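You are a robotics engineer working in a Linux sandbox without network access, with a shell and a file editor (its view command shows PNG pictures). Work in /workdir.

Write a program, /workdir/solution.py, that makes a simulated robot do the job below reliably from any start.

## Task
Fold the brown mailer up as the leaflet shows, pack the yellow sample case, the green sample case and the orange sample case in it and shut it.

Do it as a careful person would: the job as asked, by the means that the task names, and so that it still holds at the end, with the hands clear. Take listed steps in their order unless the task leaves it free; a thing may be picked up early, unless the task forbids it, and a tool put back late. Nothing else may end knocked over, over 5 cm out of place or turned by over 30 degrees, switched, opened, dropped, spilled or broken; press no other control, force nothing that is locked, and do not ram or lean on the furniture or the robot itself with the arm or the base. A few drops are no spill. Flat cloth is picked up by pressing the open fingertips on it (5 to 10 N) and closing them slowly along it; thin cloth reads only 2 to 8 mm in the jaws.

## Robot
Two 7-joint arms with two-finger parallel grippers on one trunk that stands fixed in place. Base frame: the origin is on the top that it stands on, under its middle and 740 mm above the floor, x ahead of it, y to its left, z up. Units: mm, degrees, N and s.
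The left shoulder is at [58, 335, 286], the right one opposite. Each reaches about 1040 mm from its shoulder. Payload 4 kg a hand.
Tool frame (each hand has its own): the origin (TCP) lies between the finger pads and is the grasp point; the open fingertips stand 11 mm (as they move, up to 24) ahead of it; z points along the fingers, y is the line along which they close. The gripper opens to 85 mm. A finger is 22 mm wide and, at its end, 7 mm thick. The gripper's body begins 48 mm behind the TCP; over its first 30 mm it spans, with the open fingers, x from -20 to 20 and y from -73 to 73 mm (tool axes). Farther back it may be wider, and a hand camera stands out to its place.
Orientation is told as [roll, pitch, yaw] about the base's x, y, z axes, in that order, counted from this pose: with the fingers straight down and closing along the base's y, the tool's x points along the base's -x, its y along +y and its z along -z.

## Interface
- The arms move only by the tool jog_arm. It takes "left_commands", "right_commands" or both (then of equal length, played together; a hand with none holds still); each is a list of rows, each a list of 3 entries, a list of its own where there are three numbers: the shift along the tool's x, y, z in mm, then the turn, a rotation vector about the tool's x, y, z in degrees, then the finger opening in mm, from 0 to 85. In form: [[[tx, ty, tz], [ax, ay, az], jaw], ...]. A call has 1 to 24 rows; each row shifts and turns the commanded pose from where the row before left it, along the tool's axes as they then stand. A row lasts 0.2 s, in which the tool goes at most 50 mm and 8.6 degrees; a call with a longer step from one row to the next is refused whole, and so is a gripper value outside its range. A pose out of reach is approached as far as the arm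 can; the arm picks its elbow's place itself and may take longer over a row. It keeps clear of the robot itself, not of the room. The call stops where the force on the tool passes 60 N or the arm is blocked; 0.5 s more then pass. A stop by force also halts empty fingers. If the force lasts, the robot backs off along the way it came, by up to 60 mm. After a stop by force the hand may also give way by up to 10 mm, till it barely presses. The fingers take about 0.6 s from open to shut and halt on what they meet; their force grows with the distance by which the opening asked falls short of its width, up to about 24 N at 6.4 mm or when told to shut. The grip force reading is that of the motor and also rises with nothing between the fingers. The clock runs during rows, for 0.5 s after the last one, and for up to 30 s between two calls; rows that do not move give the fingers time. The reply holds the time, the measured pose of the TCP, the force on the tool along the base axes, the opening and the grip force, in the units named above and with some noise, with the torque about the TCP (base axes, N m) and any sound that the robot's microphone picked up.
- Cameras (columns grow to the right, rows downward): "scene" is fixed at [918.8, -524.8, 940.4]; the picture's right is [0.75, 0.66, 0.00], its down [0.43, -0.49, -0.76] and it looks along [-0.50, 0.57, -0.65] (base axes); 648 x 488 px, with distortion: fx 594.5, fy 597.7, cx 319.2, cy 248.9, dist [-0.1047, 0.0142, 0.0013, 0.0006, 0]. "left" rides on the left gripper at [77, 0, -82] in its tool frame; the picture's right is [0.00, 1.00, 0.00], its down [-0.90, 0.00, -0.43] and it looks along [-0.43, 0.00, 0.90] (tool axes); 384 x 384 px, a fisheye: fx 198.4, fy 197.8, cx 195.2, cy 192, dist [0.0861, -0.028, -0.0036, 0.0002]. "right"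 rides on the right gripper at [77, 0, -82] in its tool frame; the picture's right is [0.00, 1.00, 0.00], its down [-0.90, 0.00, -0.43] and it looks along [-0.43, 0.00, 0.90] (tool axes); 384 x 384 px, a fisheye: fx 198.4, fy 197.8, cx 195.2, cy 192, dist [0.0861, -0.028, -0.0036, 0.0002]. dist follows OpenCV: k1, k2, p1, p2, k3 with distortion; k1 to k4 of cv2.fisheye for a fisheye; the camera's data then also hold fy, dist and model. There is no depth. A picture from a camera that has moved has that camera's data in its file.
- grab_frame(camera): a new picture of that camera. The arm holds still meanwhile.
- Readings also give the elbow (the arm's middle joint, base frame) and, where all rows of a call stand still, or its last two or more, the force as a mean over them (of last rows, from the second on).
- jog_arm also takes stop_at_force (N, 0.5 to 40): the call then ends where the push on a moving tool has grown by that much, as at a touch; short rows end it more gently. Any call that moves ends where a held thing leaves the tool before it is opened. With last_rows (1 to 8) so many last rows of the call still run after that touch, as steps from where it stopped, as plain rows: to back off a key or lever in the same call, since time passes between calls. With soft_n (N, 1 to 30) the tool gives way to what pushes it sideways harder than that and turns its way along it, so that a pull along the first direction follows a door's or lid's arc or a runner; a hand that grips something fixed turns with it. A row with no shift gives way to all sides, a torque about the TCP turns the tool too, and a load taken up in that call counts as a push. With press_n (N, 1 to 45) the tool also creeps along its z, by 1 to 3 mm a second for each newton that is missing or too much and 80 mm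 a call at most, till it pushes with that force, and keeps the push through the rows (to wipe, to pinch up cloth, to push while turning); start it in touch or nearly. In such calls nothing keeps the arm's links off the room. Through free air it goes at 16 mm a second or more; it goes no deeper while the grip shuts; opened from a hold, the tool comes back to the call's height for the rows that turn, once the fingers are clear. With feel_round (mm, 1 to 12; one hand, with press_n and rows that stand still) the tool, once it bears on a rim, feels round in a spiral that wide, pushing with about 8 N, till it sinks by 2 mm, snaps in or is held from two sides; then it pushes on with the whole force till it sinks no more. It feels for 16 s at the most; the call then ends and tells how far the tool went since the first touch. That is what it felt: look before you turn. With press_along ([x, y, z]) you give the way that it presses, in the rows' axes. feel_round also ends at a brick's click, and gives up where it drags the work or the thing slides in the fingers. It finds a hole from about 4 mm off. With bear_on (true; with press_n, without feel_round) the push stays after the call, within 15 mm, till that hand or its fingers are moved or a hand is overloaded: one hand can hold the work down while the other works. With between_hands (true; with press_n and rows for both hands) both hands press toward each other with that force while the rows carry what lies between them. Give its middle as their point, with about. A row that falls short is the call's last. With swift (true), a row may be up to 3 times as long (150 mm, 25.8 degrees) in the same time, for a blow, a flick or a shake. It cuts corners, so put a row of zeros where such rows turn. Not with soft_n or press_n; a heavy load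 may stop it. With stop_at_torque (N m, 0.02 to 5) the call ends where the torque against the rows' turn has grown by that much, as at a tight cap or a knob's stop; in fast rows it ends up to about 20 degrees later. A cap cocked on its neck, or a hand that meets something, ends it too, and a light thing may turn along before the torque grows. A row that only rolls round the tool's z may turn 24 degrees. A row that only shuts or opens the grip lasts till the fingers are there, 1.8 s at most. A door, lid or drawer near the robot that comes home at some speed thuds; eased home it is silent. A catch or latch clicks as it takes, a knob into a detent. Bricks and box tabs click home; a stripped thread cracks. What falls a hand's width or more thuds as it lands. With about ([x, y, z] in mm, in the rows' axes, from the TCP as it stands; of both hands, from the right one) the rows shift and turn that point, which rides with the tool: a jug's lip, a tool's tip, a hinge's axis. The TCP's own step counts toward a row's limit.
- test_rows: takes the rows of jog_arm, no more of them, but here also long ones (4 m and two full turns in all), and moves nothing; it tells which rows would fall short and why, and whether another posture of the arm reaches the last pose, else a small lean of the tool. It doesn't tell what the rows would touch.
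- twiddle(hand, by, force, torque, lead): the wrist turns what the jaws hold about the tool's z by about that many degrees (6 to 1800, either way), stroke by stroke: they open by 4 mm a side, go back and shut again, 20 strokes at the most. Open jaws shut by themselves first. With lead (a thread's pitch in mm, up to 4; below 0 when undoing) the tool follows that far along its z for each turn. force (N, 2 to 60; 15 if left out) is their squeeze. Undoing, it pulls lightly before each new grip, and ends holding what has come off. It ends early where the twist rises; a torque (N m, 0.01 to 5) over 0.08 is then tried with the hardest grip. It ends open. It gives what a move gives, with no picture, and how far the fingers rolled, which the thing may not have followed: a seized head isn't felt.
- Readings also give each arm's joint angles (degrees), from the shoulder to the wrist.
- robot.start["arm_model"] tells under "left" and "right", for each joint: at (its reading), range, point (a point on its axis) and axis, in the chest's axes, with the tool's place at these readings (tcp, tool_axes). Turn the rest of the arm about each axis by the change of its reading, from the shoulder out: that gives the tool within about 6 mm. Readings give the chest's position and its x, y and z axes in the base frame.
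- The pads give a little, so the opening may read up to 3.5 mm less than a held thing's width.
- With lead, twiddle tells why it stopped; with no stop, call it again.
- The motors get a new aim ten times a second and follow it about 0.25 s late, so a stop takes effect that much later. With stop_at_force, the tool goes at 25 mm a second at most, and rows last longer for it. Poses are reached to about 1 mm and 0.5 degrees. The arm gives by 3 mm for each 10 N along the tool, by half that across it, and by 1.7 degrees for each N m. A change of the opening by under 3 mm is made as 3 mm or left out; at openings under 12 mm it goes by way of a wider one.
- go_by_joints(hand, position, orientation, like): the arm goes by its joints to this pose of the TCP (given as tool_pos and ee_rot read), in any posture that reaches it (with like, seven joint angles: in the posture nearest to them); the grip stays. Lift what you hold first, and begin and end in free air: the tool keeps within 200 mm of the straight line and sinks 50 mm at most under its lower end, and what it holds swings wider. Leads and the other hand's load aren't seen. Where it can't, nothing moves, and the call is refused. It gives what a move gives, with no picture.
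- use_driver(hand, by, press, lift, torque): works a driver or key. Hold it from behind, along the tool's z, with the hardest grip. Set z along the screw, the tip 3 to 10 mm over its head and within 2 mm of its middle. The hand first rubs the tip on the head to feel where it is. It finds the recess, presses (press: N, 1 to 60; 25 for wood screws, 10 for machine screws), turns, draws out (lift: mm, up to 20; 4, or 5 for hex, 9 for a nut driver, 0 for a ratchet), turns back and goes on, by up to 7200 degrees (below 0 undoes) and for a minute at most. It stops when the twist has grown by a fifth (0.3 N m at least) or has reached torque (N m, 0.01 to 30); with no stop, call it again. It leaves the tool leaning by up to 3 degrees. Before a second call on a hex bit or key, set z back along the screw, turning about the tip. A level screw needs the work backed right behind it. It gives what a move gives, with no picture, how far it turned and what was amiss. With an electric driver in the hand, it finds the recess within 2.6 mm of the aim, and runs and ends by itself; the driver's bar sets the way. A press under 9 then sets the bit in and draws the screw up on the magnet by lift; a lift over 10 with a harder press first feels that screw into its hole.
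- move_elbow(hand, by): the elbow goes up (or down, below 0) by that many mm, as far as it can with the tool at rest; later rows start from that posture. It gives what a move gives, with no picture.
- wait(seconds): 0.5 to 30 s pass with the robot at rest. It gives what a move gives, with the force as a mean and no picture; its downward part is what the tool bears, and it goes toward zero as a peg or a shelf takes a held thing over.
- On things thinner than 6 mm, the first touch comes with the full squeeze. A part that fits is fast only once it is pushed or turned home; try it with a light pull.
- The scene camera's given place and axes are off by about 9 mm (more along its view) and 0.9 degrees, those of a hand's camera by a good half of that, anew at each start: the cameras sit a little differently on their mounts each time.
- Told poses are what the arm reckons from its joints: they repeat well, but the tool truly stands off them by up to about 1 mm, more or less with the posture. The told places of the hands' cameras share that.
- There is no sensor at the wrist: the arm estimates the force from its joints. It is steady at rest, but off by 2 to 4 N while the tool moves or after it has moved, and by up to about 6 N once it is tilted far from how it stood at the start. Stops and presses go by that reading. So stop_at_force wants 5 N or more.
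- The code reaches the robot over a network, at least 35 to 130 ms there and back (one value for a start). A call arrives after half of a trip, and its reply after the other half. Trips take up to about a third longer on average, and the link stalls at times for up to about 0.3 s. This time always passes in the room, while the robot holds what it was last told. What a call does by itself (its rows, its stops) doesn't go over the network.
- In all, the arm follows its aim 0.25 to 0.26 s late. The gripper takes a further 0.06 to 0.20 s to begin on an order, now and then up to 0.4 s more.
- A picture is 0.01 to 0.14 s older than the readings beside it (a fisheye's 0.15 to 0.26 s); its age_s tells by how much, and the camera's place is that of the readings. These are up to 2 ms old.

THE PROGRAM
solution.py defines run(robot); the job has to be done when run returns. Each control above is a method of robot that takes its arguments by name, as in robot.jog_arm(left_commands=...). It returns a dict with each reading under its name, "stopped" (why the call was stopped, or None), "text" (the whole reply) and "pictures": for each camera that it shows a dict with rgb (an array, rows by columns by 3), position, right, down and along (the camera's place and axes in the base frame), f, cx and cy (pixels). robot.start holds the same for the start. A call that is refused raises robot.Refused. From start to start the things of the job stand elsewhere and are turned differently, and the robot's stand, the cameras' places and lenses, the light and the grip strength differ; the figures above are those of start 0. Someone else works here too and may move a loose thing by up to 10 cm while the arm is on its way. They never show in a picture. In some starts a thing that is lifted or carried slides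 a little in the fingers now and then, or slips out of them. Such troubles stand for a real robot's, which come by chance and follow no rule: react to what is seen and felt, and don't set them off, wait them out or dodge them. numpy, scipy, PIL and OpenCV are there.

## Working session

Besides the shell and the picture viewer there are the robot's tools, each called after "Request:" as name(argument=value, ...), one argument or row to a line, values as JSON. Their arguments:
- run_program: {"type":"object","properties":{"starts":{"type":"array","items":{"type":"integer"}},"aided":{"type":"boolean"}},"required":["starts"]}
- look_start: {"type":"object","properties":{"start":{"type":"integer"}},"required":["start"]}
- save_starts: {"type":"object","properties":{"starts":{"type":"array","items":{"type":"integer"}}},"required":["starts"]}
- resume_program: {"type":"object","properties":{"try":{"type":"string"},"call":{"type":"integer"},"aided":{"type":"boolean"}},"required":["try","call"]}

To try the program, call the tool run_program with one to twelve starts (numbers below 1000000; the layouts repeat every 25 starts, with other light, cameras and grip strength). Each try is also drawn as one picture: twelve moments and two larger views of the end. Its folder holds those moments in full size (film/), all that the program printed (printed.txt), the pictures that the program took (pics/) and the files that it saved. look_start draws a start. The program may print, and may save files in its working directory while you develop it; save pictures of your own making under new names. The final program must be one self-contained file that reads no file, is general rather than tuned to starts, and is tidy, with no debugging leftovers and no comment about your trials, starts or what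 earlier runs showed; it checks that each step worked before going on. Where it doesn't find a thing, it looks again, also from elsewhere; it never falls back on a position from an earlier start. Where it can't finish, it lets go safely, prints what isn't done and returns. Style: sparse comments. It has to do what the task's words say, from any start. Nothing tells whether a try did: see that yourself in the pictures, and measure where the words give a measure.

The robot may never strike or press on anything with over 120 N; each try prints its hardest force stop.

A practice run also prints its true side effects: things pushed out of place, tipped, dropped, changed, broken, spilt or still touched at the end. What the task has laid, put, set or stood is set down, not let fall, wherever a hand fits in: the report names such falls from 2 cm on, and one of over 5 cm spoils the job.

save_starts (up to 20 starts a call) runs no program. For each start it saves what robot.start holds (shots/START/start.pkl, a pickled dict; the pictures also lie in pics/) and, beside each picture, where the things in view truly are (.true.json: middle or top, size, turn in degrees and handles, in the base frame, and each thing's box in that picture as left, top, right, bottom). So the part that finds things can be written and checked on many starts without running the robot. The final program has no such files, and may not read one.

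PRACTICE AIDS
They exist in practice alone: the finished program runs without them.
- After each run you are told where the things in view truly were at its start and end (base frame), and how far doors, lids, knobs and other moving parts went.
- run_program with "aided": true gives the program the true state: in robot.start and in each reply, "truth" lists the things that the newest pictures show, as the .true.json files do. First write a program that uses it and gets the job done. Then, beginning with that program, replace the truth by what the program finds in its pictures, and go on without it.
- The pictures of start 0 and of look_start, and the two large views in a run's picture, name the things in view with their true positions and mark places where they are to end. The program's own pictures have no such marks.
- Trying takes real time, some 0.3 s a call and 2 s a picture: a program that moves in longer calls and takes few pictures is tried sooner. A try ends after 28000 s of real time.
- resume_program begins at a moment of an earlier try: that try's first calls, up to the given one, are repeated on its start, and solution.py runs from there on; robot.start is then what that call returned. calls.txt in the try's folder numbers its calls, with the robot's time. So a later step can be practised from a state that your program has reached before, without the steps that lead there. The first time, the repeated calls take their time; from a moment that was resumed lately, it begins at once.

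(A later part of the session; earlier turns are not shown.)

Request:
run_program(
  starts=[8],
  aided=true,
)

```text
start 8: the program ran to its end; ended at 44 s after 36 calls; force stops 0; side effects: none; picture: runs/005_start8/film.png
truly, at the start (base frame, mm): brown mailer middle [276.0, 107.0, 2.0], turned 94.0 degrees; yellow sample case middle [275.0, -212.0, 9.0], turned -83.0 degrees; brown mailer inside top [272.0, 106.0, 3.0], turned 94.0 degrees; green sample case middle [-5.0, -197.0, 9.0], turned -110.0 degrees; orange sample case middle [265.0, 447.0, 9.0], turned -80.0 degrees; brown mailer left front ear middle [367.0, -7.0, 2.0], turned to -0.0 degrees (shut 90.0, open 0.0); brown mailer left wall top middle [286.0, -58.0, 2.0], turned to 0.0 degrees (shut 90.0, open 0.0); brown mailer left outer wall middle [284.0, -23.0, 2.0], turned to -0.0 degrees (shut 90.0, open 0.0); brown mailer left inner wall middle [288.0, -92.0, 2.0], turned to 0.0 degrees (shut 90.0, open 0.0); brown mailer front wall middle [361.0, 112.0, 2.0], turned to 0.0 degrees (shut 90.0, open 0.0); brown mailer right front ear middle [352.0, 230.0, 2.0], turned to -0.0 degrees (shut 90.0, open 0.0); brown mailer left back ear middle [199.0, -17.0, 2.0], turned to 0.0 degrees (shut 90.0, open 0.0); brown mailer right wall top middle [266.0, 271.0, 2.0], turned to 0.0 degrees (shut 90.0, open 0.0); brown mailer right inner wall middle [264.0, 305.0, 2.0], turned to 0.0 degrees (shut 90.0, open 0.0); brown mailer right outer wall middle [268.0, 236.0, 2.0], turned to -0.0 degrees (shut 90.0, open 0.0); brown mailer back wall middle [190.0, 101.0, 2.0], turned to -0.0 degrees (shut 90.0, open 0.0)
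truly, at the end (base frame, mm): brown mailer middle [276.0, 107.0, 2.0], turned 94.0 degrees; yellow sample case middle [275.0, -212.0, 9.0], turned -83.0 degrees; brown mailer inside top [272.0, 106.0, 3.0], turned 94.0 degrees; green sample case middle [-5.0, -197.0, 9.0], turned -110.0 degrees; orange sample case middle [265.0, 447.0, 9.0], turned -80.0 degrees; brown mailer left inner wall middle [288.0, -92.0, 2.0], turned to 0.0 degrees (shut 90.0, open 0.0); brown mailer left wall top middle [286.0, -58.0, 2.0], turned to -0.0 degrees (shut 90.0, open 0.0); brown mailer left outer wall middle [284.0, -23.0, 2.0], turned to -0.0 degrees (shut 90.0, open 0.0); brown mailer left front ear middle [367.0, -7.0, 2.0], turned to -0.0 degrees (shut 90.0, open 0.0); brown mailer left back ear middle [199.0, -17.0, 2.0], turned to -0.0 degrees (shut 90.0, open 0.0); brown mailer front wall middle [361.0, 112.0, 2.0], turned to 0.0 degrees (shut 90.0, open 0.0); brown mailer left lid wing middle [113.0, -14.0, 2.0], turned to -0.0 degrees (shut 90.0, open 0.0); red cord reel middle [260.0, -325.0, 15.0], turned 90.0 degrees; brown mailer back wall middle [190.0, 101.0, 2.0], turned to -0.0 degrees (shut 90.0, open 0.0); rod knob middle [150.0, -330.0, 11.0], turned -90.0 degrees; brown mailer lid middle [107.0, 96.0, 2.0], turned to 0.0 degrees (shut 90.0, open 0.0)
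truly, parts that move: brown mailer left front ear turns from 90 (shut) to 0 (open) degrees: -0 at the start, -0 to -0 on the way, -0 at the end; brown mailer left wall top turns from 90 (shut) to 0 (open) degrees: 0 at the start, 0 to 0 on the way, -0 at the end; brown mailer left outer wall turns from 90 (shut) to 0 (open) degrees: -0 at the start, -0 to -0 on the way, -0 at the end; brown mailer left inner wall turns from 90 (shut) to 0 (open) degrees: 0 at the start, 0 to 0 on the way, 0 at the end; brown mailer front wall turns from 90 (shut) to 0 (open) degrees: 0 at the start, 0 to 0 on the way, 0 at the end; brown mailer right front ear turns from 90 (shut) to 0 (open) degrees: -0 at the start, -0 to -0 on the way, -0 at the end; brown mailer left back ear turns from 90 (shut) to 0 (open) degrees: 0 at the start, 0 to 0 on the way, -0 at the end; brown mailer right wall top turns from 90 (shut) to 0 (open) degrees: 0 at the start, 0 to 0 on the way, 0 at the end
7.0, -7.0, 2.0], 'handles': [[364.0, -25.0, 2.0]], 'moves': 'turns', 'axis': [-1.0, -0.06, 0.0], 'pivot': [368.0, 17.0, 2.0], 'now': -0.0, 'shut_open': [90.0, 0.0]}, {'name': 'brown mailer left outer wall', 'centre': [284.0, -23.0, 2.0], 'moves': 'turns', 'axis': [-1.0, -0.06, 0.0], 'pivot': [282.0, 8.0, 2.0], 'now': -0.0, 'shut_open': [90.0, 0.0]}]
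right [ 330 -100  100] -> [330.0, -99.2, 98.5] [0.0, 0.3, 0.2] [-0.4, 1.0, 0.4] 0.0 None 13.9
right [ 330 -100   35] -> [329.7, -99.9, 35.3] [0.2, 0.1, 0.2] [-1.2, -0.5, -1.4] 0.0 None 15.0
right [ 330 -100   15] -> [330.4, -99.3, 27.0] [0.2, 0.0, 0.1] [-0.4, -0.1, 0.7] 0.0 stopped in row 7 (right hand): the force on the tool changed by as much as was asked; the commanded pose now lies on the row's line, as far along as the tool got 17.0
[330.5, -99.4, 27.0] [-0.6, -0.1, 0.1] 18.2
[330.5, -99.4, 27.0] [-0.6, -0.3, 0.2] 19.3
[330.5, -99.4, 27.0] [-0.5, 0.0, 0.4] 20.5
[330.5, -99.3, 26.9] [-0.6, -0.5, 2.4] 21.8
[330.5, -99.3, 26.8] [-1.0, -1.0, 5.0] 23.2
[330.5, -99.3, 26.8] [-1.4, -1.3, 7.3] 24.5
[330.5, -99.3, 26.7] [-1.9, -1.7, 9.9] 25.9
[330.5, -99.3, 26.7] [-2.1, -1.9, 12.5] 27.2
[330.5, -99.3, 26.6] [-2.4, -2.1, 15.1] 28.6
[330.5, -99.3, 26.6] [-2.8, -2.4, 14.8] 29.7
[330.5, -99.3, 26.6] [-2.5, -2.3, 14.8] 30.9
[330.5, -99.3, 26.6] [-2.6, -2.1, 15.2] 32.0
[330.6, -99.3, 26.7] [-2.3, -2.0, 12.7] 33.4
[330.6, -99.3, 26.7] [-1.6, -1.6, 10.2] 34.7
[330.6, -99.3, 26.8] [-1.5, -1.3, 7.8] 36.1
[330.6, -99.3, 26.8] [-1.2, -1.0, 5.2] 37.4
[330.6, -99.3, 26.9] [-0.8, -0.4, 2.9] 38.8
[330.6, -99.3, 27.0] [-0.3, -0.3, 0.3] 40.1
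[330.3, -100.6, 27.9] [-1.0, 0.3, -1.5] 42.2
[330.2, -100.7, 28.8] [-0.9, -0.6, -0.8] 43.6
time: 43.6
left_tool_pos: [400.4, 499.2, 300.0]
left_ee_rot: [0.0, 0.0, 0.1]
left_contact_force: [0.0, 1.0, 0.8]
left_mean force: [0.02, 0.98, 0.88]
left_torque: [-0.12, 0.19, -0.09]
left_finger_gap: 85.2
left_grip_force: 0.1
left_joint angles: [-77.0, 46.9, -100.9, 94.2, 46.1, 94.9, 156.4]
left_elbow: [115.0, 628.1, 578.2]
right_tool_pos: [330.2, -100.7, 28.8]
right_ee_rot: [0.2, 0.0, 0.2]
right_contact_force: [-0.9, -0.6, -0.8]
right_mean force: [-0.64, -0.56, -0.73]
right_torque: [0.15, 0.06, 0.05]
right_finger_gap: 0.0
right_grip_force: 26.8
right_joint angles: [33.8, 35.3, -8.4, 123.8, 12.7, 21.6, 127.7]
right_elbow: [265.0, -199.9, 629.8]
right joints allow a turn about the tool's z of: [360.0, -100.0]
chest position: [-0.0, 0.1, 285.7]
chest axes: [[1.0, 0.0, 0.0], [0.0, 1.0, 0.0], [0.0, 0.0, 1.0]]
```

```bash
cd /workdir; cut -c1-900 runs/005_start8/printed.txt | head -36; ls runs/005_start8/pics; python3 -c "
import sys,pkgutil
print(sorted(m.name for m in pkgutil.iter_modules() if 'site-packages' in str(m.module_finder)))"
cat > tools/mont.py <<'E'
import sys,glob
from PIL import Image,ImageDraw
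# usage: mont.py out cols scale files...
out,cols,sc=sys.argv[1],int(sys.argv[2]),float(sys.argv[3]); f=sys.argv[4:]
ims=[Image.open(n).convert('RGB') for n in f]
ims=[i.resize((int(i.width*sc),int(i.height*sc)),Image.LANCZOS) for i in ims]
w=max(i.width for i in ims);h=max(i.height for i in ims)
S=Image.new('RGB',(w*cols,h*((len(ims)+cols-1)//cols)))
for k,i in enumerate(ims):
    ImageDraw.Draw(i).text((3,3),f[k].split('/')[-1],fill=(0,255,0))
    S.paste(i,((k%cols)*w,(k//cols)*h))
S.save(out)
E
python3 tools/mont.py view/a.png 3 1.6 $(ls runs/005_start8/pics/*right.png | tail -6)
```

```text
['brown mailer', 'yellow sample case', 'brown mailer inside', 'green sample case', 'orange sample case', 'brown mailer left front ear', 'brown mailer left wall top', 'brown mailer left outer wall', 'brown mailer left inner wall', 'brown mailer front wall', 'brown mailer right front ear', 'brown mailer left back ear', 'brown mailer right wall top', 'brown mailer right inner wall', 'brown mailer right outer wall', 'brown mailer back wall']
left [400 500 300] -> [400.2, 499.5, 299.9] [0.0, 0.0, 0.1] [0.5, 1.1, 0.9] 85.2 None 2.3
dict_keys(['stopped', 'text', 'time', 'left_tool_pos', 'left_ee_rot', 'left_contact_force', 'left_torque', 'left_finger_gap', 'left_grip_force', 'left_joint angles', 'left_elbow', 'right_tool_pos', 'right_ee_rot', 'right_contact_force', 'right_torque', 'right_finger_gap', 'right_grip_force', 'right_joint angles', 'right_elbow', "left joints allow a turn about the tool's z of", 'chest position', 'chest axes', 'truth', 'pictures'])
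time: 2.3
left_tool_pos: [400.2, 499.5, 299.9]
left_ee_rot: [0.0, 0.0, 0.1]
left_contact_force: [0.5, 1.1, 0.9]
left_torque: [-0.17, 0.28, -0.09]
left_finger_gap: 85.2
left_grip_force: 0.0
left_joint angles: [-77.1, 47.0, -100.9, 94.2, 46.1, 95.0, 156.4]
left_elbow: [115.0, 628.1, 578.2]
right_tool_pos: [373.0, -50.2, 297.9]
right_ee_rot: [0.0, 0.0, 0.0]
right_contact_force: [-0.6, 0.8, 0.2]
right_torque: [-0.1, -0.08, 0.01]
right_finger_gap: 85.2
right_grip_force: 0.1
right_joint angles: [34.5, 16.5, -9.6, 88.9, 2.8, 74.8, 135.6]
right_elbow: [161.2, -267.0, 689.9]
left joints allow a turn about the tool's z of: [30.0, -360.0]
chest position: [-0.0, 0.1, 285.7]
chest axes: [[1.0, 0.0, 0.0], [0.0, 1.0, 0.0], [0.0, 0.0, 1.0]]
right [330 100 260] -> [329.7, 99.9, 259.6] [-0.1, 0.0, 0.0] [2.1, -1.1, -2.8] 85.2 None 3.8
right [300 100 130] -> [300.1, 100.5, 131.0] [0.0, -0.1, 0.0] [0.1, -1.8, -1.8] 85.2 None 5.0
right [180 100 130] -> [179.9, 99.2, 129.0] [0.0, -0.2, 0.0] [1.1, 0.3, -2.6] 85.2 None 6.3
right [300 -40 130] -> [299.9, -40.5, 129.8] [0.3, 0.2, 0.0] [-0.9, -0.3, -2.6] 85.2 None 8.1
right [300 240 130] -> [300.5, 240.9, 129.2] [-0.3, 0.1, 0.0] [0.8, 0.1, -2.1] 85.2 None 10.9
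[{'name': 'brown mailer', 'centre': [276.0, 107.0, 2.0], 'size': [196.0, 108.0, 3.0], 'yaw': 94.0, 'tilt': 0, 'foot_top_z': [0.0, 3.0]}, {'name': 'yellow sample case', 'centre': [275.0, -212.0, 9.0], 'size': [76.0, 46.0, 17.0], 'yaw': -83.0, 'tilt': 0, 'foot_top_z': [0.0, 17.0]}, {'name': 'brown mailer inside', 'top': [272.0, 106.0, 3.0], 'size': [152.0, 81.0], 'yaw': 94.0}, {'name': 'green sample case', 'centre': [-5.0, -197.0, 9.0], 'size': [76.0, 46.0, 17.0], 'yaw': -110.0, 'tilt': 0, 'foot_top_z': [0.0, 17.0]}, {'name': 'orange sample case', 'centre': [265.0, 447.0, 9.0], 'size': [76.0, 46.0, 17.0], 'yaw': -80.0, 'tilt': 0, 'foot_top_z': [0.0, 17.0]}, {'name': 'brown mailer right outer wall', 'centre': [268.0, 236.0, 2.0], 'moves': 'turns', 'axis': [1.0, 0.06, 0.0], 'pivot': [270.0, 205.0, 2.0], 'now': -0.0, 'shut_open': [90.0, 0.0]}, {'name': 'brown mailer right wall top', 'centre':
right [ 330 -100  100] -> [330.0, -99.2, 98.5] [0.0, 0.3, 0.2] [-0.4, 1.0, 0.4] 0.0 None 13.9
right [ 330 -100   35] -> [329.7, -99.9, 35.3] [0.2, 0.1, 0.2] [-1.2, -0.5, -1.4] 0.0 None 15.0
right [ 330 -100   15] -> [330.4, -99.3, 27.0] [0.2, 0.0, 0.1] [-0.4, -0.1, 0.7] 0.0 stopped in row 7 (right hand): the force on the tool changed by as much as was asked; the commanded pose now lies on the row's line, as far along as the tool got 17.0
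[330.5, -99.4, 27.0] [-0.6, -0.1, 0.1] 18.2
[330.5, -99.4, 27.0] [-0.6, -0.3, 0.2] 19.3
[330.5, -99.4, 27.0] [-0.5, 0.0, 0.4] 20.5
[330.5, -99.3, 26.9] [-0.6, -0.5, 2.4] 21.8
000_left.json
000_left.png
000_right.json
000_right.png
000_scene.json
000_scene.png
003_right.json
003_right.png
006_right.json
006_right.png
008_right.json
008_right.png
010_right.json
010_right.png
013_right.json
013_right.png
015_right.json
015_right.png
043_scene.json
043_scene.png
['OpenGL', 'PIL', 'absl', 'etils', 'fsspec', 'glfw', 'importlib_resources', 'mujoco', 'numpy', 'scipy', 'typing_extensions', 'zipp']
```

View /workdir/view/a.png

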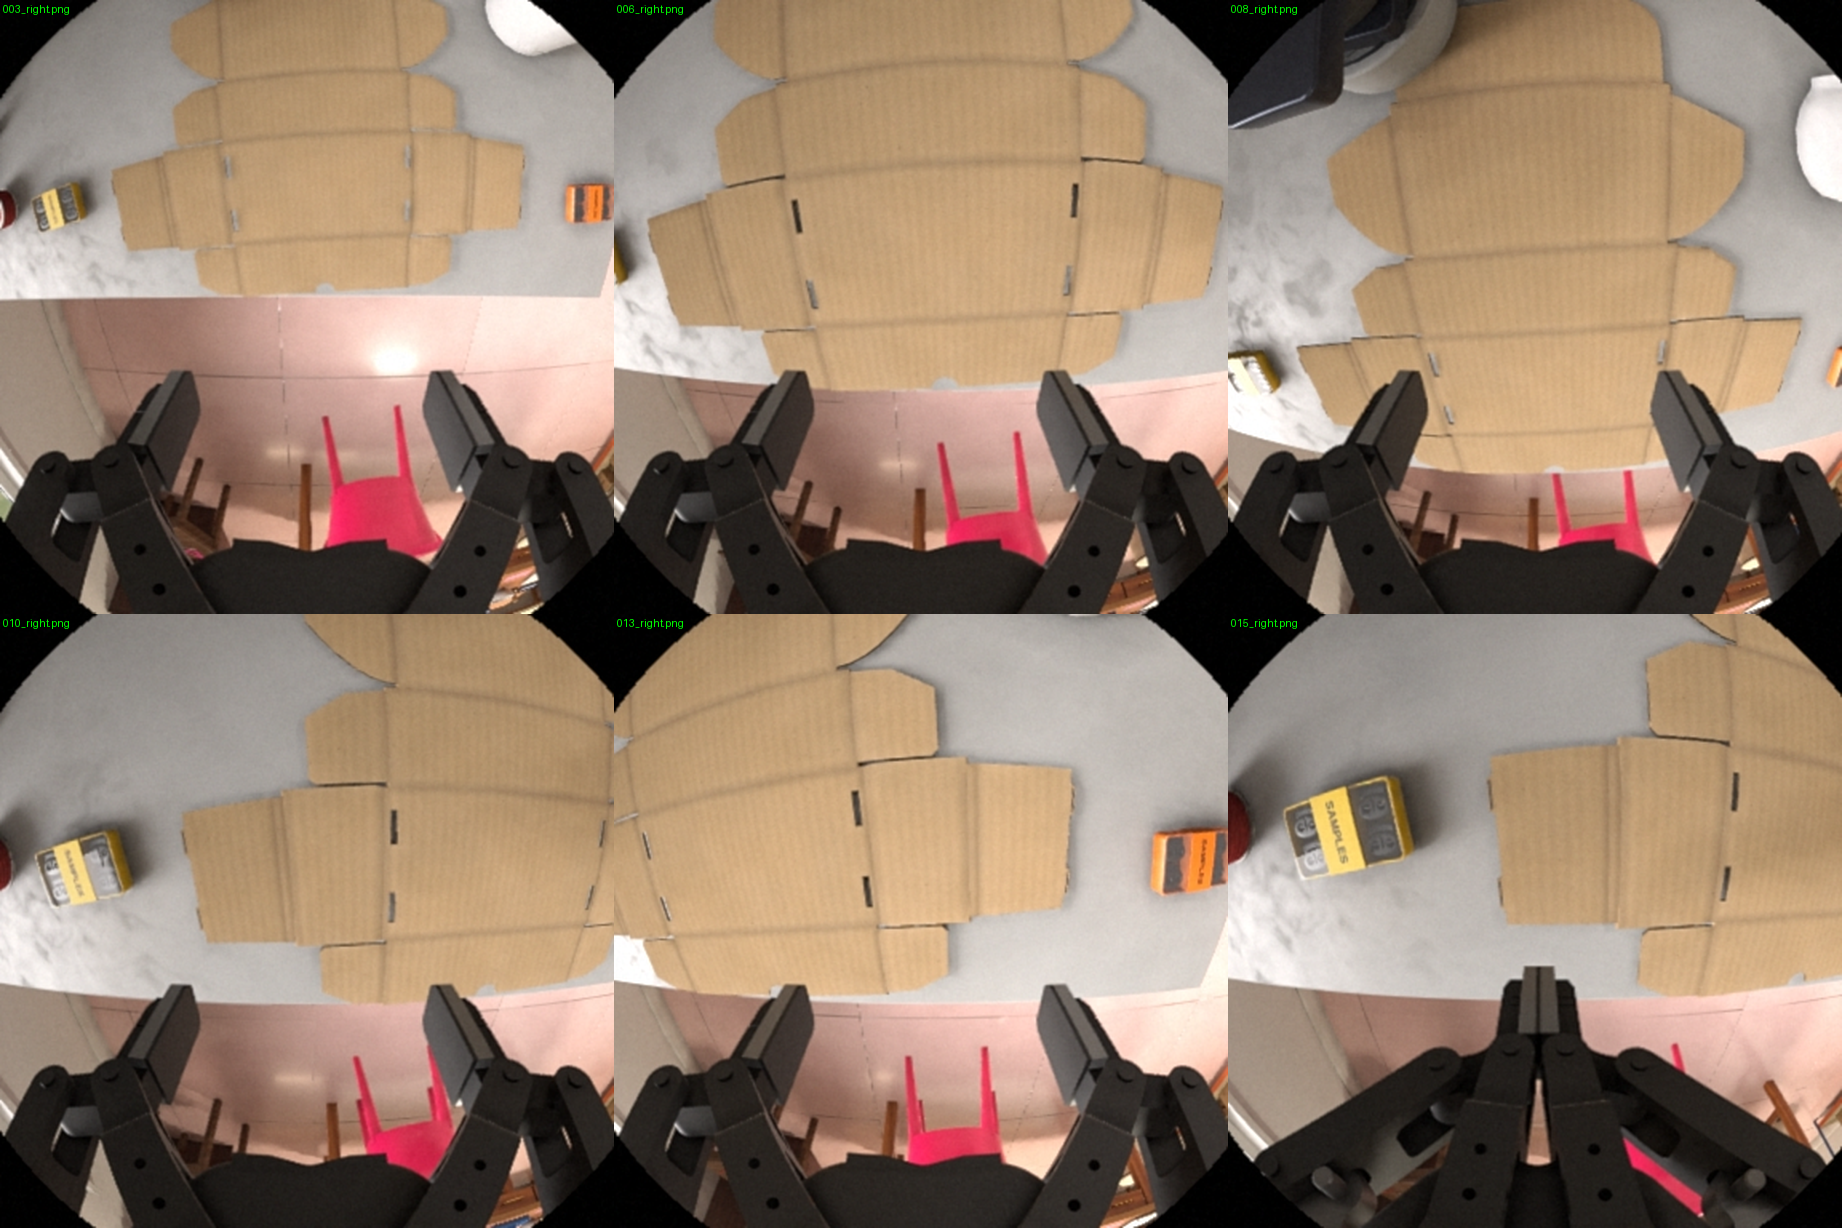

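View /workdir/view/a.png

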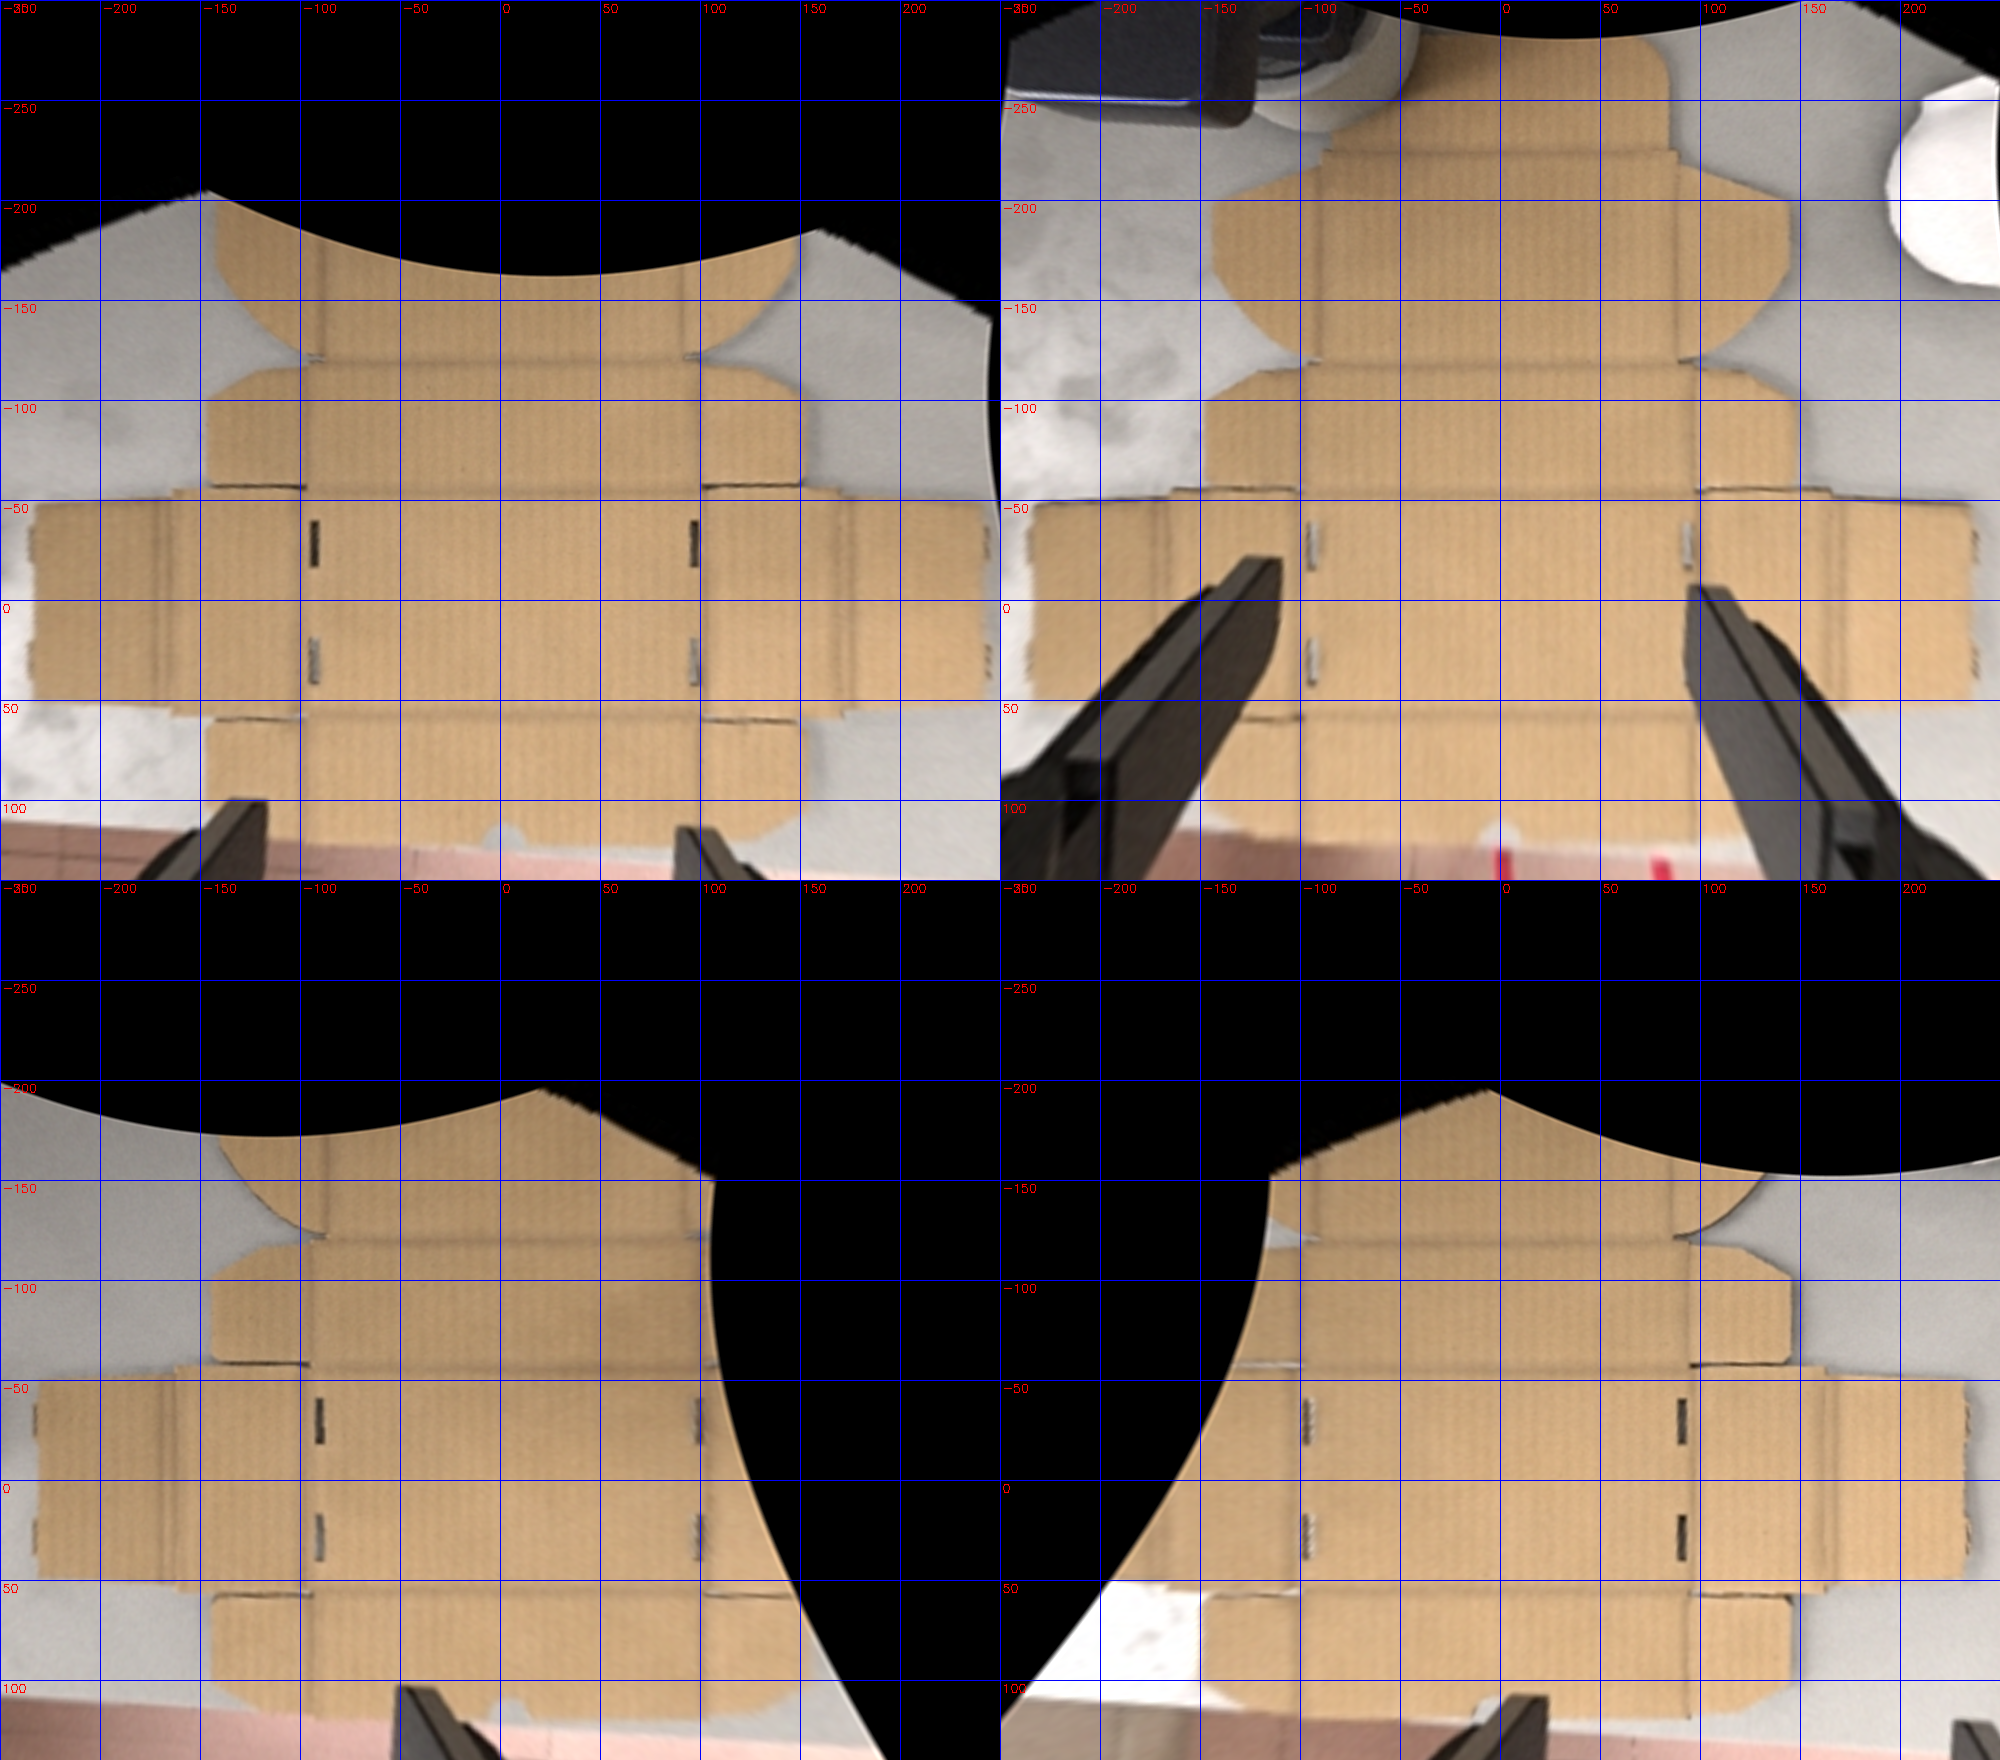

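```bash
cd /workdir; cat > tools/lib1.py <<'E'
import math
import numpy as np
from scipy.spatial.transform import Rotation as Rot
R0=np.diag([-1.,1,-1])
def rmat(e): return Rot.from_euler('xyz',e,degrees=True).as_matrix()@R0
def eul(R): return Rot.from_matrix(R@R0).as_euler('xyz',degrees=True)
def unit(v):
    v=np.array(v,float); return v/np.linalg.norm(v)
def turn(axis,deg): return Rot.from_rotvec(unit(axis)*deg,degrees=True).as_matrix()
def frame(z,x):
    z=unit(z); x=np.array(x,float); x=unit(x-z*(x@z)); return np.column_stack([x,np.cross(z,x),z])
def reach(jaw): return 24-57.2+math.sqrt(57.5**2-(jaw/2-5.7)**2)
def sind(a): return math.sin(math.radians(a))
def cosd(a): return math.cos(math.radians(a))
X,Y,Z=np.eye(3)
SHORT={'front wall':'F','back wall':'B','lid':'L','tuck flap':'T'}
for s_,c_ in (('left','l'),('right','r')):
    for n_,k_ in (('front ear','fe'),('back ear','be'),('outer wall','o'),('wall top','t'),('inner wall','i'),('lid wing','w')): SHORT[s_+' '+n_]=c_+k_
class Bot:
    """Works in the mailer frame: x to its front, y to its right (robot's left), z up."""
    def __init__(s,robot):
        s.r=robot; s.last=robot.start; s.cmd={}; s.jaw={}; s.o=np.zeros(3); s.M=np.eye(3); s.ang={}
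        for h in('left','right'):
            s.cmd[h]=s.meas(h); g=robot.start[h+'_finger_gap']; s.jaw[h]=0 if g<6 else min(85,g)
        s.note(robot.start)
    def meas(s,h): return np.array(s.last[h+'_tool_pos']),rmat(s.last[h+'_ee_rot'])
    def note(s,r):
        s.seen={}
        for t in r.get('truth',[]):
            if t['name']=='brown mailer': s.box=t
            if t['name'].startswith('brown mailer ') and 'now' in t: s.seen[SHORT[t['name'][13:]]]=t['now']
            if 'sample case' in t['name'] and 'centre' in t: s.__dict__.setdefault('cases',{})[t['name'].split()[0]]=t
        s.ang.update(s.seen)
    def true_frame(s):
        s.o=np.array([*s.box['centre'][:2],0.]); s.M=turn(Z,s.box['yaw']-90)
    def tip(s,h,meas=True):
        p,R=s.meas(h) if meas else s.cmd[h]
        return s.M.T@(p+R[:,2]*reach(s.jaw[h])-s.o)
    def ori(s,h): return s.M.T@s.cmd[h][1]
    def force(s,h): return s.M.T@np.array(s.last.get(h+'_mean force',s.last[h+'_contact_force']))
    def say(s,tag=''):
        o=f"{s.last['time']:.0f}s {tag}"
        for h in s.moved: o+=f" {h[0].upper()} {np.round(s.tip(h),1).tolist()} F{np.round(s.force(h),1).tolist()} g{s.last[h+'_finger_gap']}"
        o+=' | '+' '.join(f'{k}={v:.0f}' for k,v in s.seen.items() if abs(v)>0.6)
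        b=s.box; o+=f" | box {np.round(s.M.T@(np.array(b['centre'])-s.o)).tolist()} {b['yaw']:.0f} {b['tilt']}"
        if s.last['stopped']: o+=' STOP '+s.last['stopped'][:110]
        for k in s.last:
            if 'sound' in k or 'heard' in k or 'short' in k: o+=f' [{k}: {s.last[k]}]'
        print(o)
    def world(s,h,w):
        t,Q,jaw=(tuple(w)+(None,None))[:3]
        return t,Q,jaw
    def plan(s,h,way,step,ang=8):
        p,R=s.cmd[h]; jaw=s.jaw[h]; out=[]
        for w in way:
            t,Q,j=(tuple(w)+(None,None))[:3]
            Q=R if Q is None else s.M@Q; j=jaw if j is None else j
            a=p+R[:,2]*reach(jaw); b=a if t is None else s.o+s.M@np.array(t,float)
            rv=Rot.from_matrix(R.T@Q).as_rotvec(degrees=True)
            n=max(1,math.ceil(max(np.linalg.norm(b-a)/step,np.linalg.norm(rv)/ang)-1e-6))
            for i in range(1,n+1):
                C=R@Rot.from_rotvec(rv*i/n,degrees=True).as_matrix(); g=jaw+(j-jaw)*i/n
                out.append((a+(b-a)*i/n-C[:,2]*reach(g),C,g))
            p,R,jaw=out[-1]
        return out
    def move(s,left=None,right=None,step=40,tag='',hold=0,ang=8,**kw):
        P={h:s.plan(h,w,step,ang) for h,w in(('left',left),('right',right)) if w}
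        n=max(len(v) for v in P.values())+hold
        for v in P.values(): v+=[v[-1]]*(n-len(v))
        s.moved=list(P)
        for i in range(0,n,24):
            args={}
            for h,v in P.items():
                rows=[]
                for q,Q,j in v[i:i+24]:
                    p,R=s.cmd[h]
                    rows.append([(R.T@(q-p)).tolist(),Rot.from_matrix(R.T@Q).as_rotvec(degrees=True).tolist(),float(j)])
                    s.cmd[h]=(q,Q); s.jaw[h]=j
                args[h+'_commands']=rows
            s.last=s.r.jog_arm(**args,**kw); s.note(s.last)
            if s.last['stopped']:
                for h in P: s.cmd[h]=s.meas(h)
                break
        s.say(tag)
        return s.last['stopped']
    def go(s,h,t,Q=None,jaw=None,**kw): return s.move(**{h:[(t,Q,jaw)]},**kw)
    def by(s,h,d,**kw): return s.go(h,s.tip(h,False)+d,**kw)
    def pic(s,*cams):
        for c in cams or ('scene',):
            r=s.r.grab_frame(camera=c); s.note(r)
            print('   pic',c,' '.join(f'{k}={v:.0f}' for k,v in s.seen.items()))
        return r['pictures'][c]
    def press(s,h,xy,Q,n=8,z0=12):
        s.go(h,[*xy,z0],Q)
        s.go(h,[*xy,-6],step=4,stop_at_force=5)
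        s.by(h,[0,0,-n/2.5],hold=2)
def down(yaw=0,lean=0,to=0):
    """Fingers down, camera toward azimuth 180+yaw; the wrist leans by lean toward azimuth to."""
    return turn([-sind(to),cosd(to),0],lean)@turn(Z,yaw)@R0
E
cat tools/lib1.py > solution.py; cat >> solution.py <<'E'
def run(robot):
    b=Bot(robot); b.true_frame()
    b.move(left=[([0,150,200],down(0,25,90),0)],right=[([128,-50,150],down(0,15,-90),0)])
    print(b.last['pictures'], b.last['text'])
    b.press('left',[10,60],None,10)
    b.press('right',[133,-50],None,0)
    z=b.tip('right',False)[2]+0.5
    b.go('right',[133,-50,z],hold=2)
    for x in (130,128,127,126,125):
        b.go('right',[x,-50,z],hold=2)
    b.pic('scene','right','left')
    for a in (3,6,10,15,20,30):
        b.go('right',[54+11+60.5*cosd(a),-50,z+60.5*sind(a)],hold=2,step=3,tag=a)
    b.pic('scene','right','left')
    for x in (110,100,90,80,70,65):
        b.go('right',[x,-50,30],hold=2,step=3)
    b.pic('scene','right','left')
    for x in (70,75,80,90,100):
        b.go('right',[x,-50,30],hold=2,step=3)
    for x in (65,60,55,50,60,70,80,90):
        b.go('right',[x,-50,45],hold=2,step=4)
    b.pic('scene','right','left')
E
```

```text
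(no output)
```

Request:
run_program(
  starts=[7],
  aided=true,
)

```text
start 7: the program ran to its end; ended at 62 s after 50 calls; force stops 0; side effects: none; picture: runs/006_start7/film.png
truly, at the start (base frame, mm): brown mailer middle [239.0, 94.0, 2.0], turned 90.0 degrees; yellow sample case middle [79.0, -123.0, 9.0], turned 1.0 degrees; brown mailer inside top [235.0, 94.0, 3.0], turned 90.0 degrees; green sample case middle [149.0, -209.0, 9.0], turned 148.0 degrees; orange sample case middle [297.0, 413.0, 9.0], turned 151.0 degrees; brown mailer left front ear middle [323.0, -25.0, 2.0], turned to -0.0 degrees (shut 90.0, open 0.0); brown mailer front wall middle [324.0, 94.0, 2.0], turned to 0.0 degrees (shut 90.0, open 0.0); brown mailer left outer wall middle [239.0, -36.0, 2.0], turned to -0.0 degrees (shut 90.0, open 0.0); brown mailer left wall top middle [239.0, -71.0, 2.0], turned to 0.0 degrees (shut 90.0, open 0.0); brown mailer left inner wall middle [239.0, -105.0, 2.0], turned to 0.0 degrees (shut 90.0, open 0.0); brown mailer right front ear middle [323.0, 213.0, 2.0], turned to -0.0 degrees (shut 90.0, open 0.0); brown mailer left back ear middle [155.0, -25.0, 2.0], turned to 0.0 degrees (shut 90.0, open 0.0); brown mailer right inner wall middle [239.0, 293.0, 2.0], turned to 0.0 degrees (shut 90.0, open 0.0); brown mailer back wall middle [153.0, 94.0, 2.0], turned to -0.0 degrees (shut 90.0, open 0.0); brown mailer right wall top middle [239.0, 259.0, 2.0], turned to 0.0 degrees (shut 90.0, open 0.0); brown mailer right outer wall middle [239.0, 224.0, 2.0], turned to -0.0 degrees (shut 90.0, open 0.0)
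truly, at the end (base frame, mm): brown mailer middle [235.0, 94.0, 2.0], turned 90.0 degrees; yellow sample case middle [79.0, -123.0, 9.0], turned 1.0 degrees; brown mailer inside top [231.0, 94.0, 3.0], turned 90.0 degrees; green sample case middle [149.0, -209.0, 9.0], turned 148.0 degrees; orange sample case middle [297.0, 413.0, 9.0], turned 151.0 degrees; brown mailer front wall middle [320.0, 93.0, 2.0], turned to -0.0 degrees (shut 90.0, open 0.0); brown mailer left front ear middle [318.0, -25.0, 2.0], turned to 0.0 degrees (shut 90.0, open 0.0); brown mailer left outer wall middle [234.0, -36.0, 2.0], turned to 0.0 degrees (shut 90.0, open 0.0); brown mailer right outer wall middle [236.0, 224.0, 2.0], turned to 0.0 degrees (shut 90.0, open 0.0); brown mailer right wall top middle [236.0, 259.0, 2.0], turned to -0.0 degrees (shut 90.0, open 0.0); brown mailer left wall top middle [234.0, -71.0, 2.0], turned to -0.0 degrees (shut 90.0, open 0.0); brown mailer right front ear middle [320.0, 212.0, 2.0], turned to -0.0 degrees (shut 90.0, open 0.0); brown mailer right inner wall middle [237.0, 293.0, 2.0], turned to -0.0 degrees (shut 90.0, open 0.0); brown mailer right back ear middle [152.0, 214.0, 2.0], turned to 0.0 degrees (shut 90.0, open 0.0); brown mailer left inner wall middle [233.0, -105.0, 2.0], turned to 0.0 degrees (shut 90.0, open 0.0); brown mailer back wall middle [149.0, 95.0, 2.0], turned to 0.0 degrees (shut 90.0, open 0.0)
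truly, parts that move: brown mailer left front ear turns from 90 (shut) to 0 (open) degrees: -0 at the start, -0 to -0 on the way, 0 at the end; brown mailer front wall turns from 90 (shut) to 0 (open) degrees: 0 at the start, 0 to 0 on the way, -0 at the end; brown mailer left outer wall turns from 90 (shut) to 0 (open) degrees: -0 at the start, -0 to -0 on the way, 0 at the end; brown mailer left wall top turns from 90 (shut) to 0 (open) degrees: 0 at the start, 0 to 0 on the way, -0 at the end; brown mailer left inner wall turns from 90 (shut) to 0 (open) degrees: 0 at the start, 0 to 0 on the way, 0 at the end; brown mailer right front ear turns from 90 (shut) to 0 (open) degrees: -0 at the start, -0 to -0 on the way, -0 at the end; brown mailer left back ear turns from 90 (shut) to 0 (open) degrees: 0 at the start, 0 to 0 on the way, 0 at the end; brown mailer right inner wall turns from 90 (shut) to 0 (open) degrees: 0 at the start, 0 to 0 on the way, -0 at the end
1] g0.0 |  | box [-4.0, 0.0, 2.0] 90 0
27s 15 R [123.0, -49.4, 16.2] F[-0.3, 0.9, 0.3] g0.0 |  | box [-4.0, 0.0, 2.0] 90 0
29s 20 R [121.3, -49.4, 21.7] F[-0.1, 0.6, 0.4] g0.0 |  | box [-4.0, 0.0, 2.0] 90 0
30s 30 R [117.0, -50.1, 30.8] F[-1.0, 1.1, -0.5] g0.0 |  | box [-4.0, 0.0, 2.0] 90 0
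   pic scene F=-0 lfe=0 ro=0 rt=-0 lo=0 rfe=-0 ri=-0 rbe=0 lt=-0 li=0 B=0
   pic right F=-0 lfe=0 ro=0 rt=-0 lo=0 rfe=-0 ri=-0 rbe=0 lt=-0 li=0 B=0
   pic left F=-0 lfe=0 ro=0 rt=-0 lo=0 rfe=-0 ri=-0 rbe=0 lt=-0 li=0 B=0
32s  R [109.7, -49.5, 30.1] F[-0.5, 0.4, 0.1] g0.0 |  | box [-4.0, 0.0, 2.0] 90 0
34s  R [99.6, -49.6, 29.8] F[0.1, 0.1, 0.6] g0.0 |  | box [-4.0, 0.0, 2.0] 90 0
36s  R [89.8, -49.3, 29.8] F[-0.6, 0.4, 0.3] g0.0 |  | box [-4.0, 0.0, 2.0] 90 0
38s  R [79.4, -49.3, 30.3] F[-0.6, 0.8, -0.0] g0.0 |  | box [-4.0, 0.0, 2.0] 90 0
39s  R [69.4, -49.8, 30.1] F[-0.8, 1.0, -0.0] g0.0 |  | box [-4.0, 0.0, 2.0] 90 0
40s  R [65.1, -49.5, 29.6] F[-0.8, 0.9, 0.0] g0.0 |  | box [-4.0, 0.0, 2.0] 90 0
   pic scene F=-0 lfe=0 lo=0 lt=-0 ro=0 rt=-0 rfe=-0 ri=-0 li=0 rbe=0 B=0
   pic right F=-0 lfe=0 lo=0 lt=-0 ro=0 rt=-0 rfe=-0 ri=-0 li=0 rbe=0 B=0
   pic left F=-0 lfe=0 lo=0 lt=-0 ro=0 rt=-0 rfe=-0 ri=-0 li=0 rbe=0 B=0
42s  R [69.2, -49.1, 29.5] F[-0.9, 0.5, -0.5] g0.0 |  | box [-4.0, 0.0, 2.0] 90 0
43s  R [73.9, -49.5, 29.2] F[-0.2, 0.4, -0.7] g0.0 |  | box [-4.0, 0.0, 2.0] 90 0
45s  R [79.1, -49.5, 29.6] F[0.3, 1.0, -0.9] g0.0 |  | box [-4.0, 0.0, 2.0] 90 0
46s  R [89.2, -48.9, 29.4] F[0.7, 0.4, -0.9] g0.0 |  | box [-4.0, 0.0, 2.0] 90 0
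48s  R [99.5, -49.3, 29.5] F[0.4, -0.4, -0.7] g0.0 |  | box [-4.0, 0.0, 2.0] 90 0
51s  R [64.2, -49.6, 44.3] F[-0.5, 0.3, 0.3] g0.0 |  | box [-4.0, 0.0, 2.0] 90 0
52s  R [60.2, -49.3, 44.5] F[-0.1, 0.5, 0.2] g0.0 |  | box [-4.0, 0.0, 2.0] 90 0
54s  R [54.5, -49.3, 44.1] F[-0.8, 0.7, 0.8] g0.0 |  | box [-4.0, 0.0, 2.0] 90 0
55s  R [48.8, -49.3, 44.7] F[-0.5, 1.0, 1.0] g0.0 |  | box [-4.0, 0.0, 2.0] 90 0
57s  R [59.4, -49.7, 44.5] F[-1.2, 0.4, 0.3] g0.0 |  | box [-4.0, 0.0, 2.0] 90 0
58s  R [68.6, -49.5, 44.6] F[-1.1, 0.9, 0.8] g0.0 |  | box [-4.0, 0.0, 2.0] 90 0
60s  R [78.9, -49.2, 44.9] F[-1.1, 0.0, 0.6] g0.0 |  | box [-4.0, 0.0, 2.0] 90 0
61s  R [88.7, -49.2, 44.2] F[-0.6, -0.6, 0.2] g0.0 |  | box [-4.0, 0.0, 2.0] 90 0
   pic scene F=-0 lfe=0 lo=0 ro=0 rt=-0 lt=-0 rfe=-0 ri=-0 rbe=0 li=0 B=0
   pic right F=-0 lfe=0 lo=0 ro=0 rt=-0 lt=-0 rfe=-0 ri=-0 rbe=0 li=0 B=0
   pic left F=-0 lfe=0 lo=0 ro=0 rt=-0 lt=-0 rfe=-0 ri=-0 rbe=0 li=0 B=0
```

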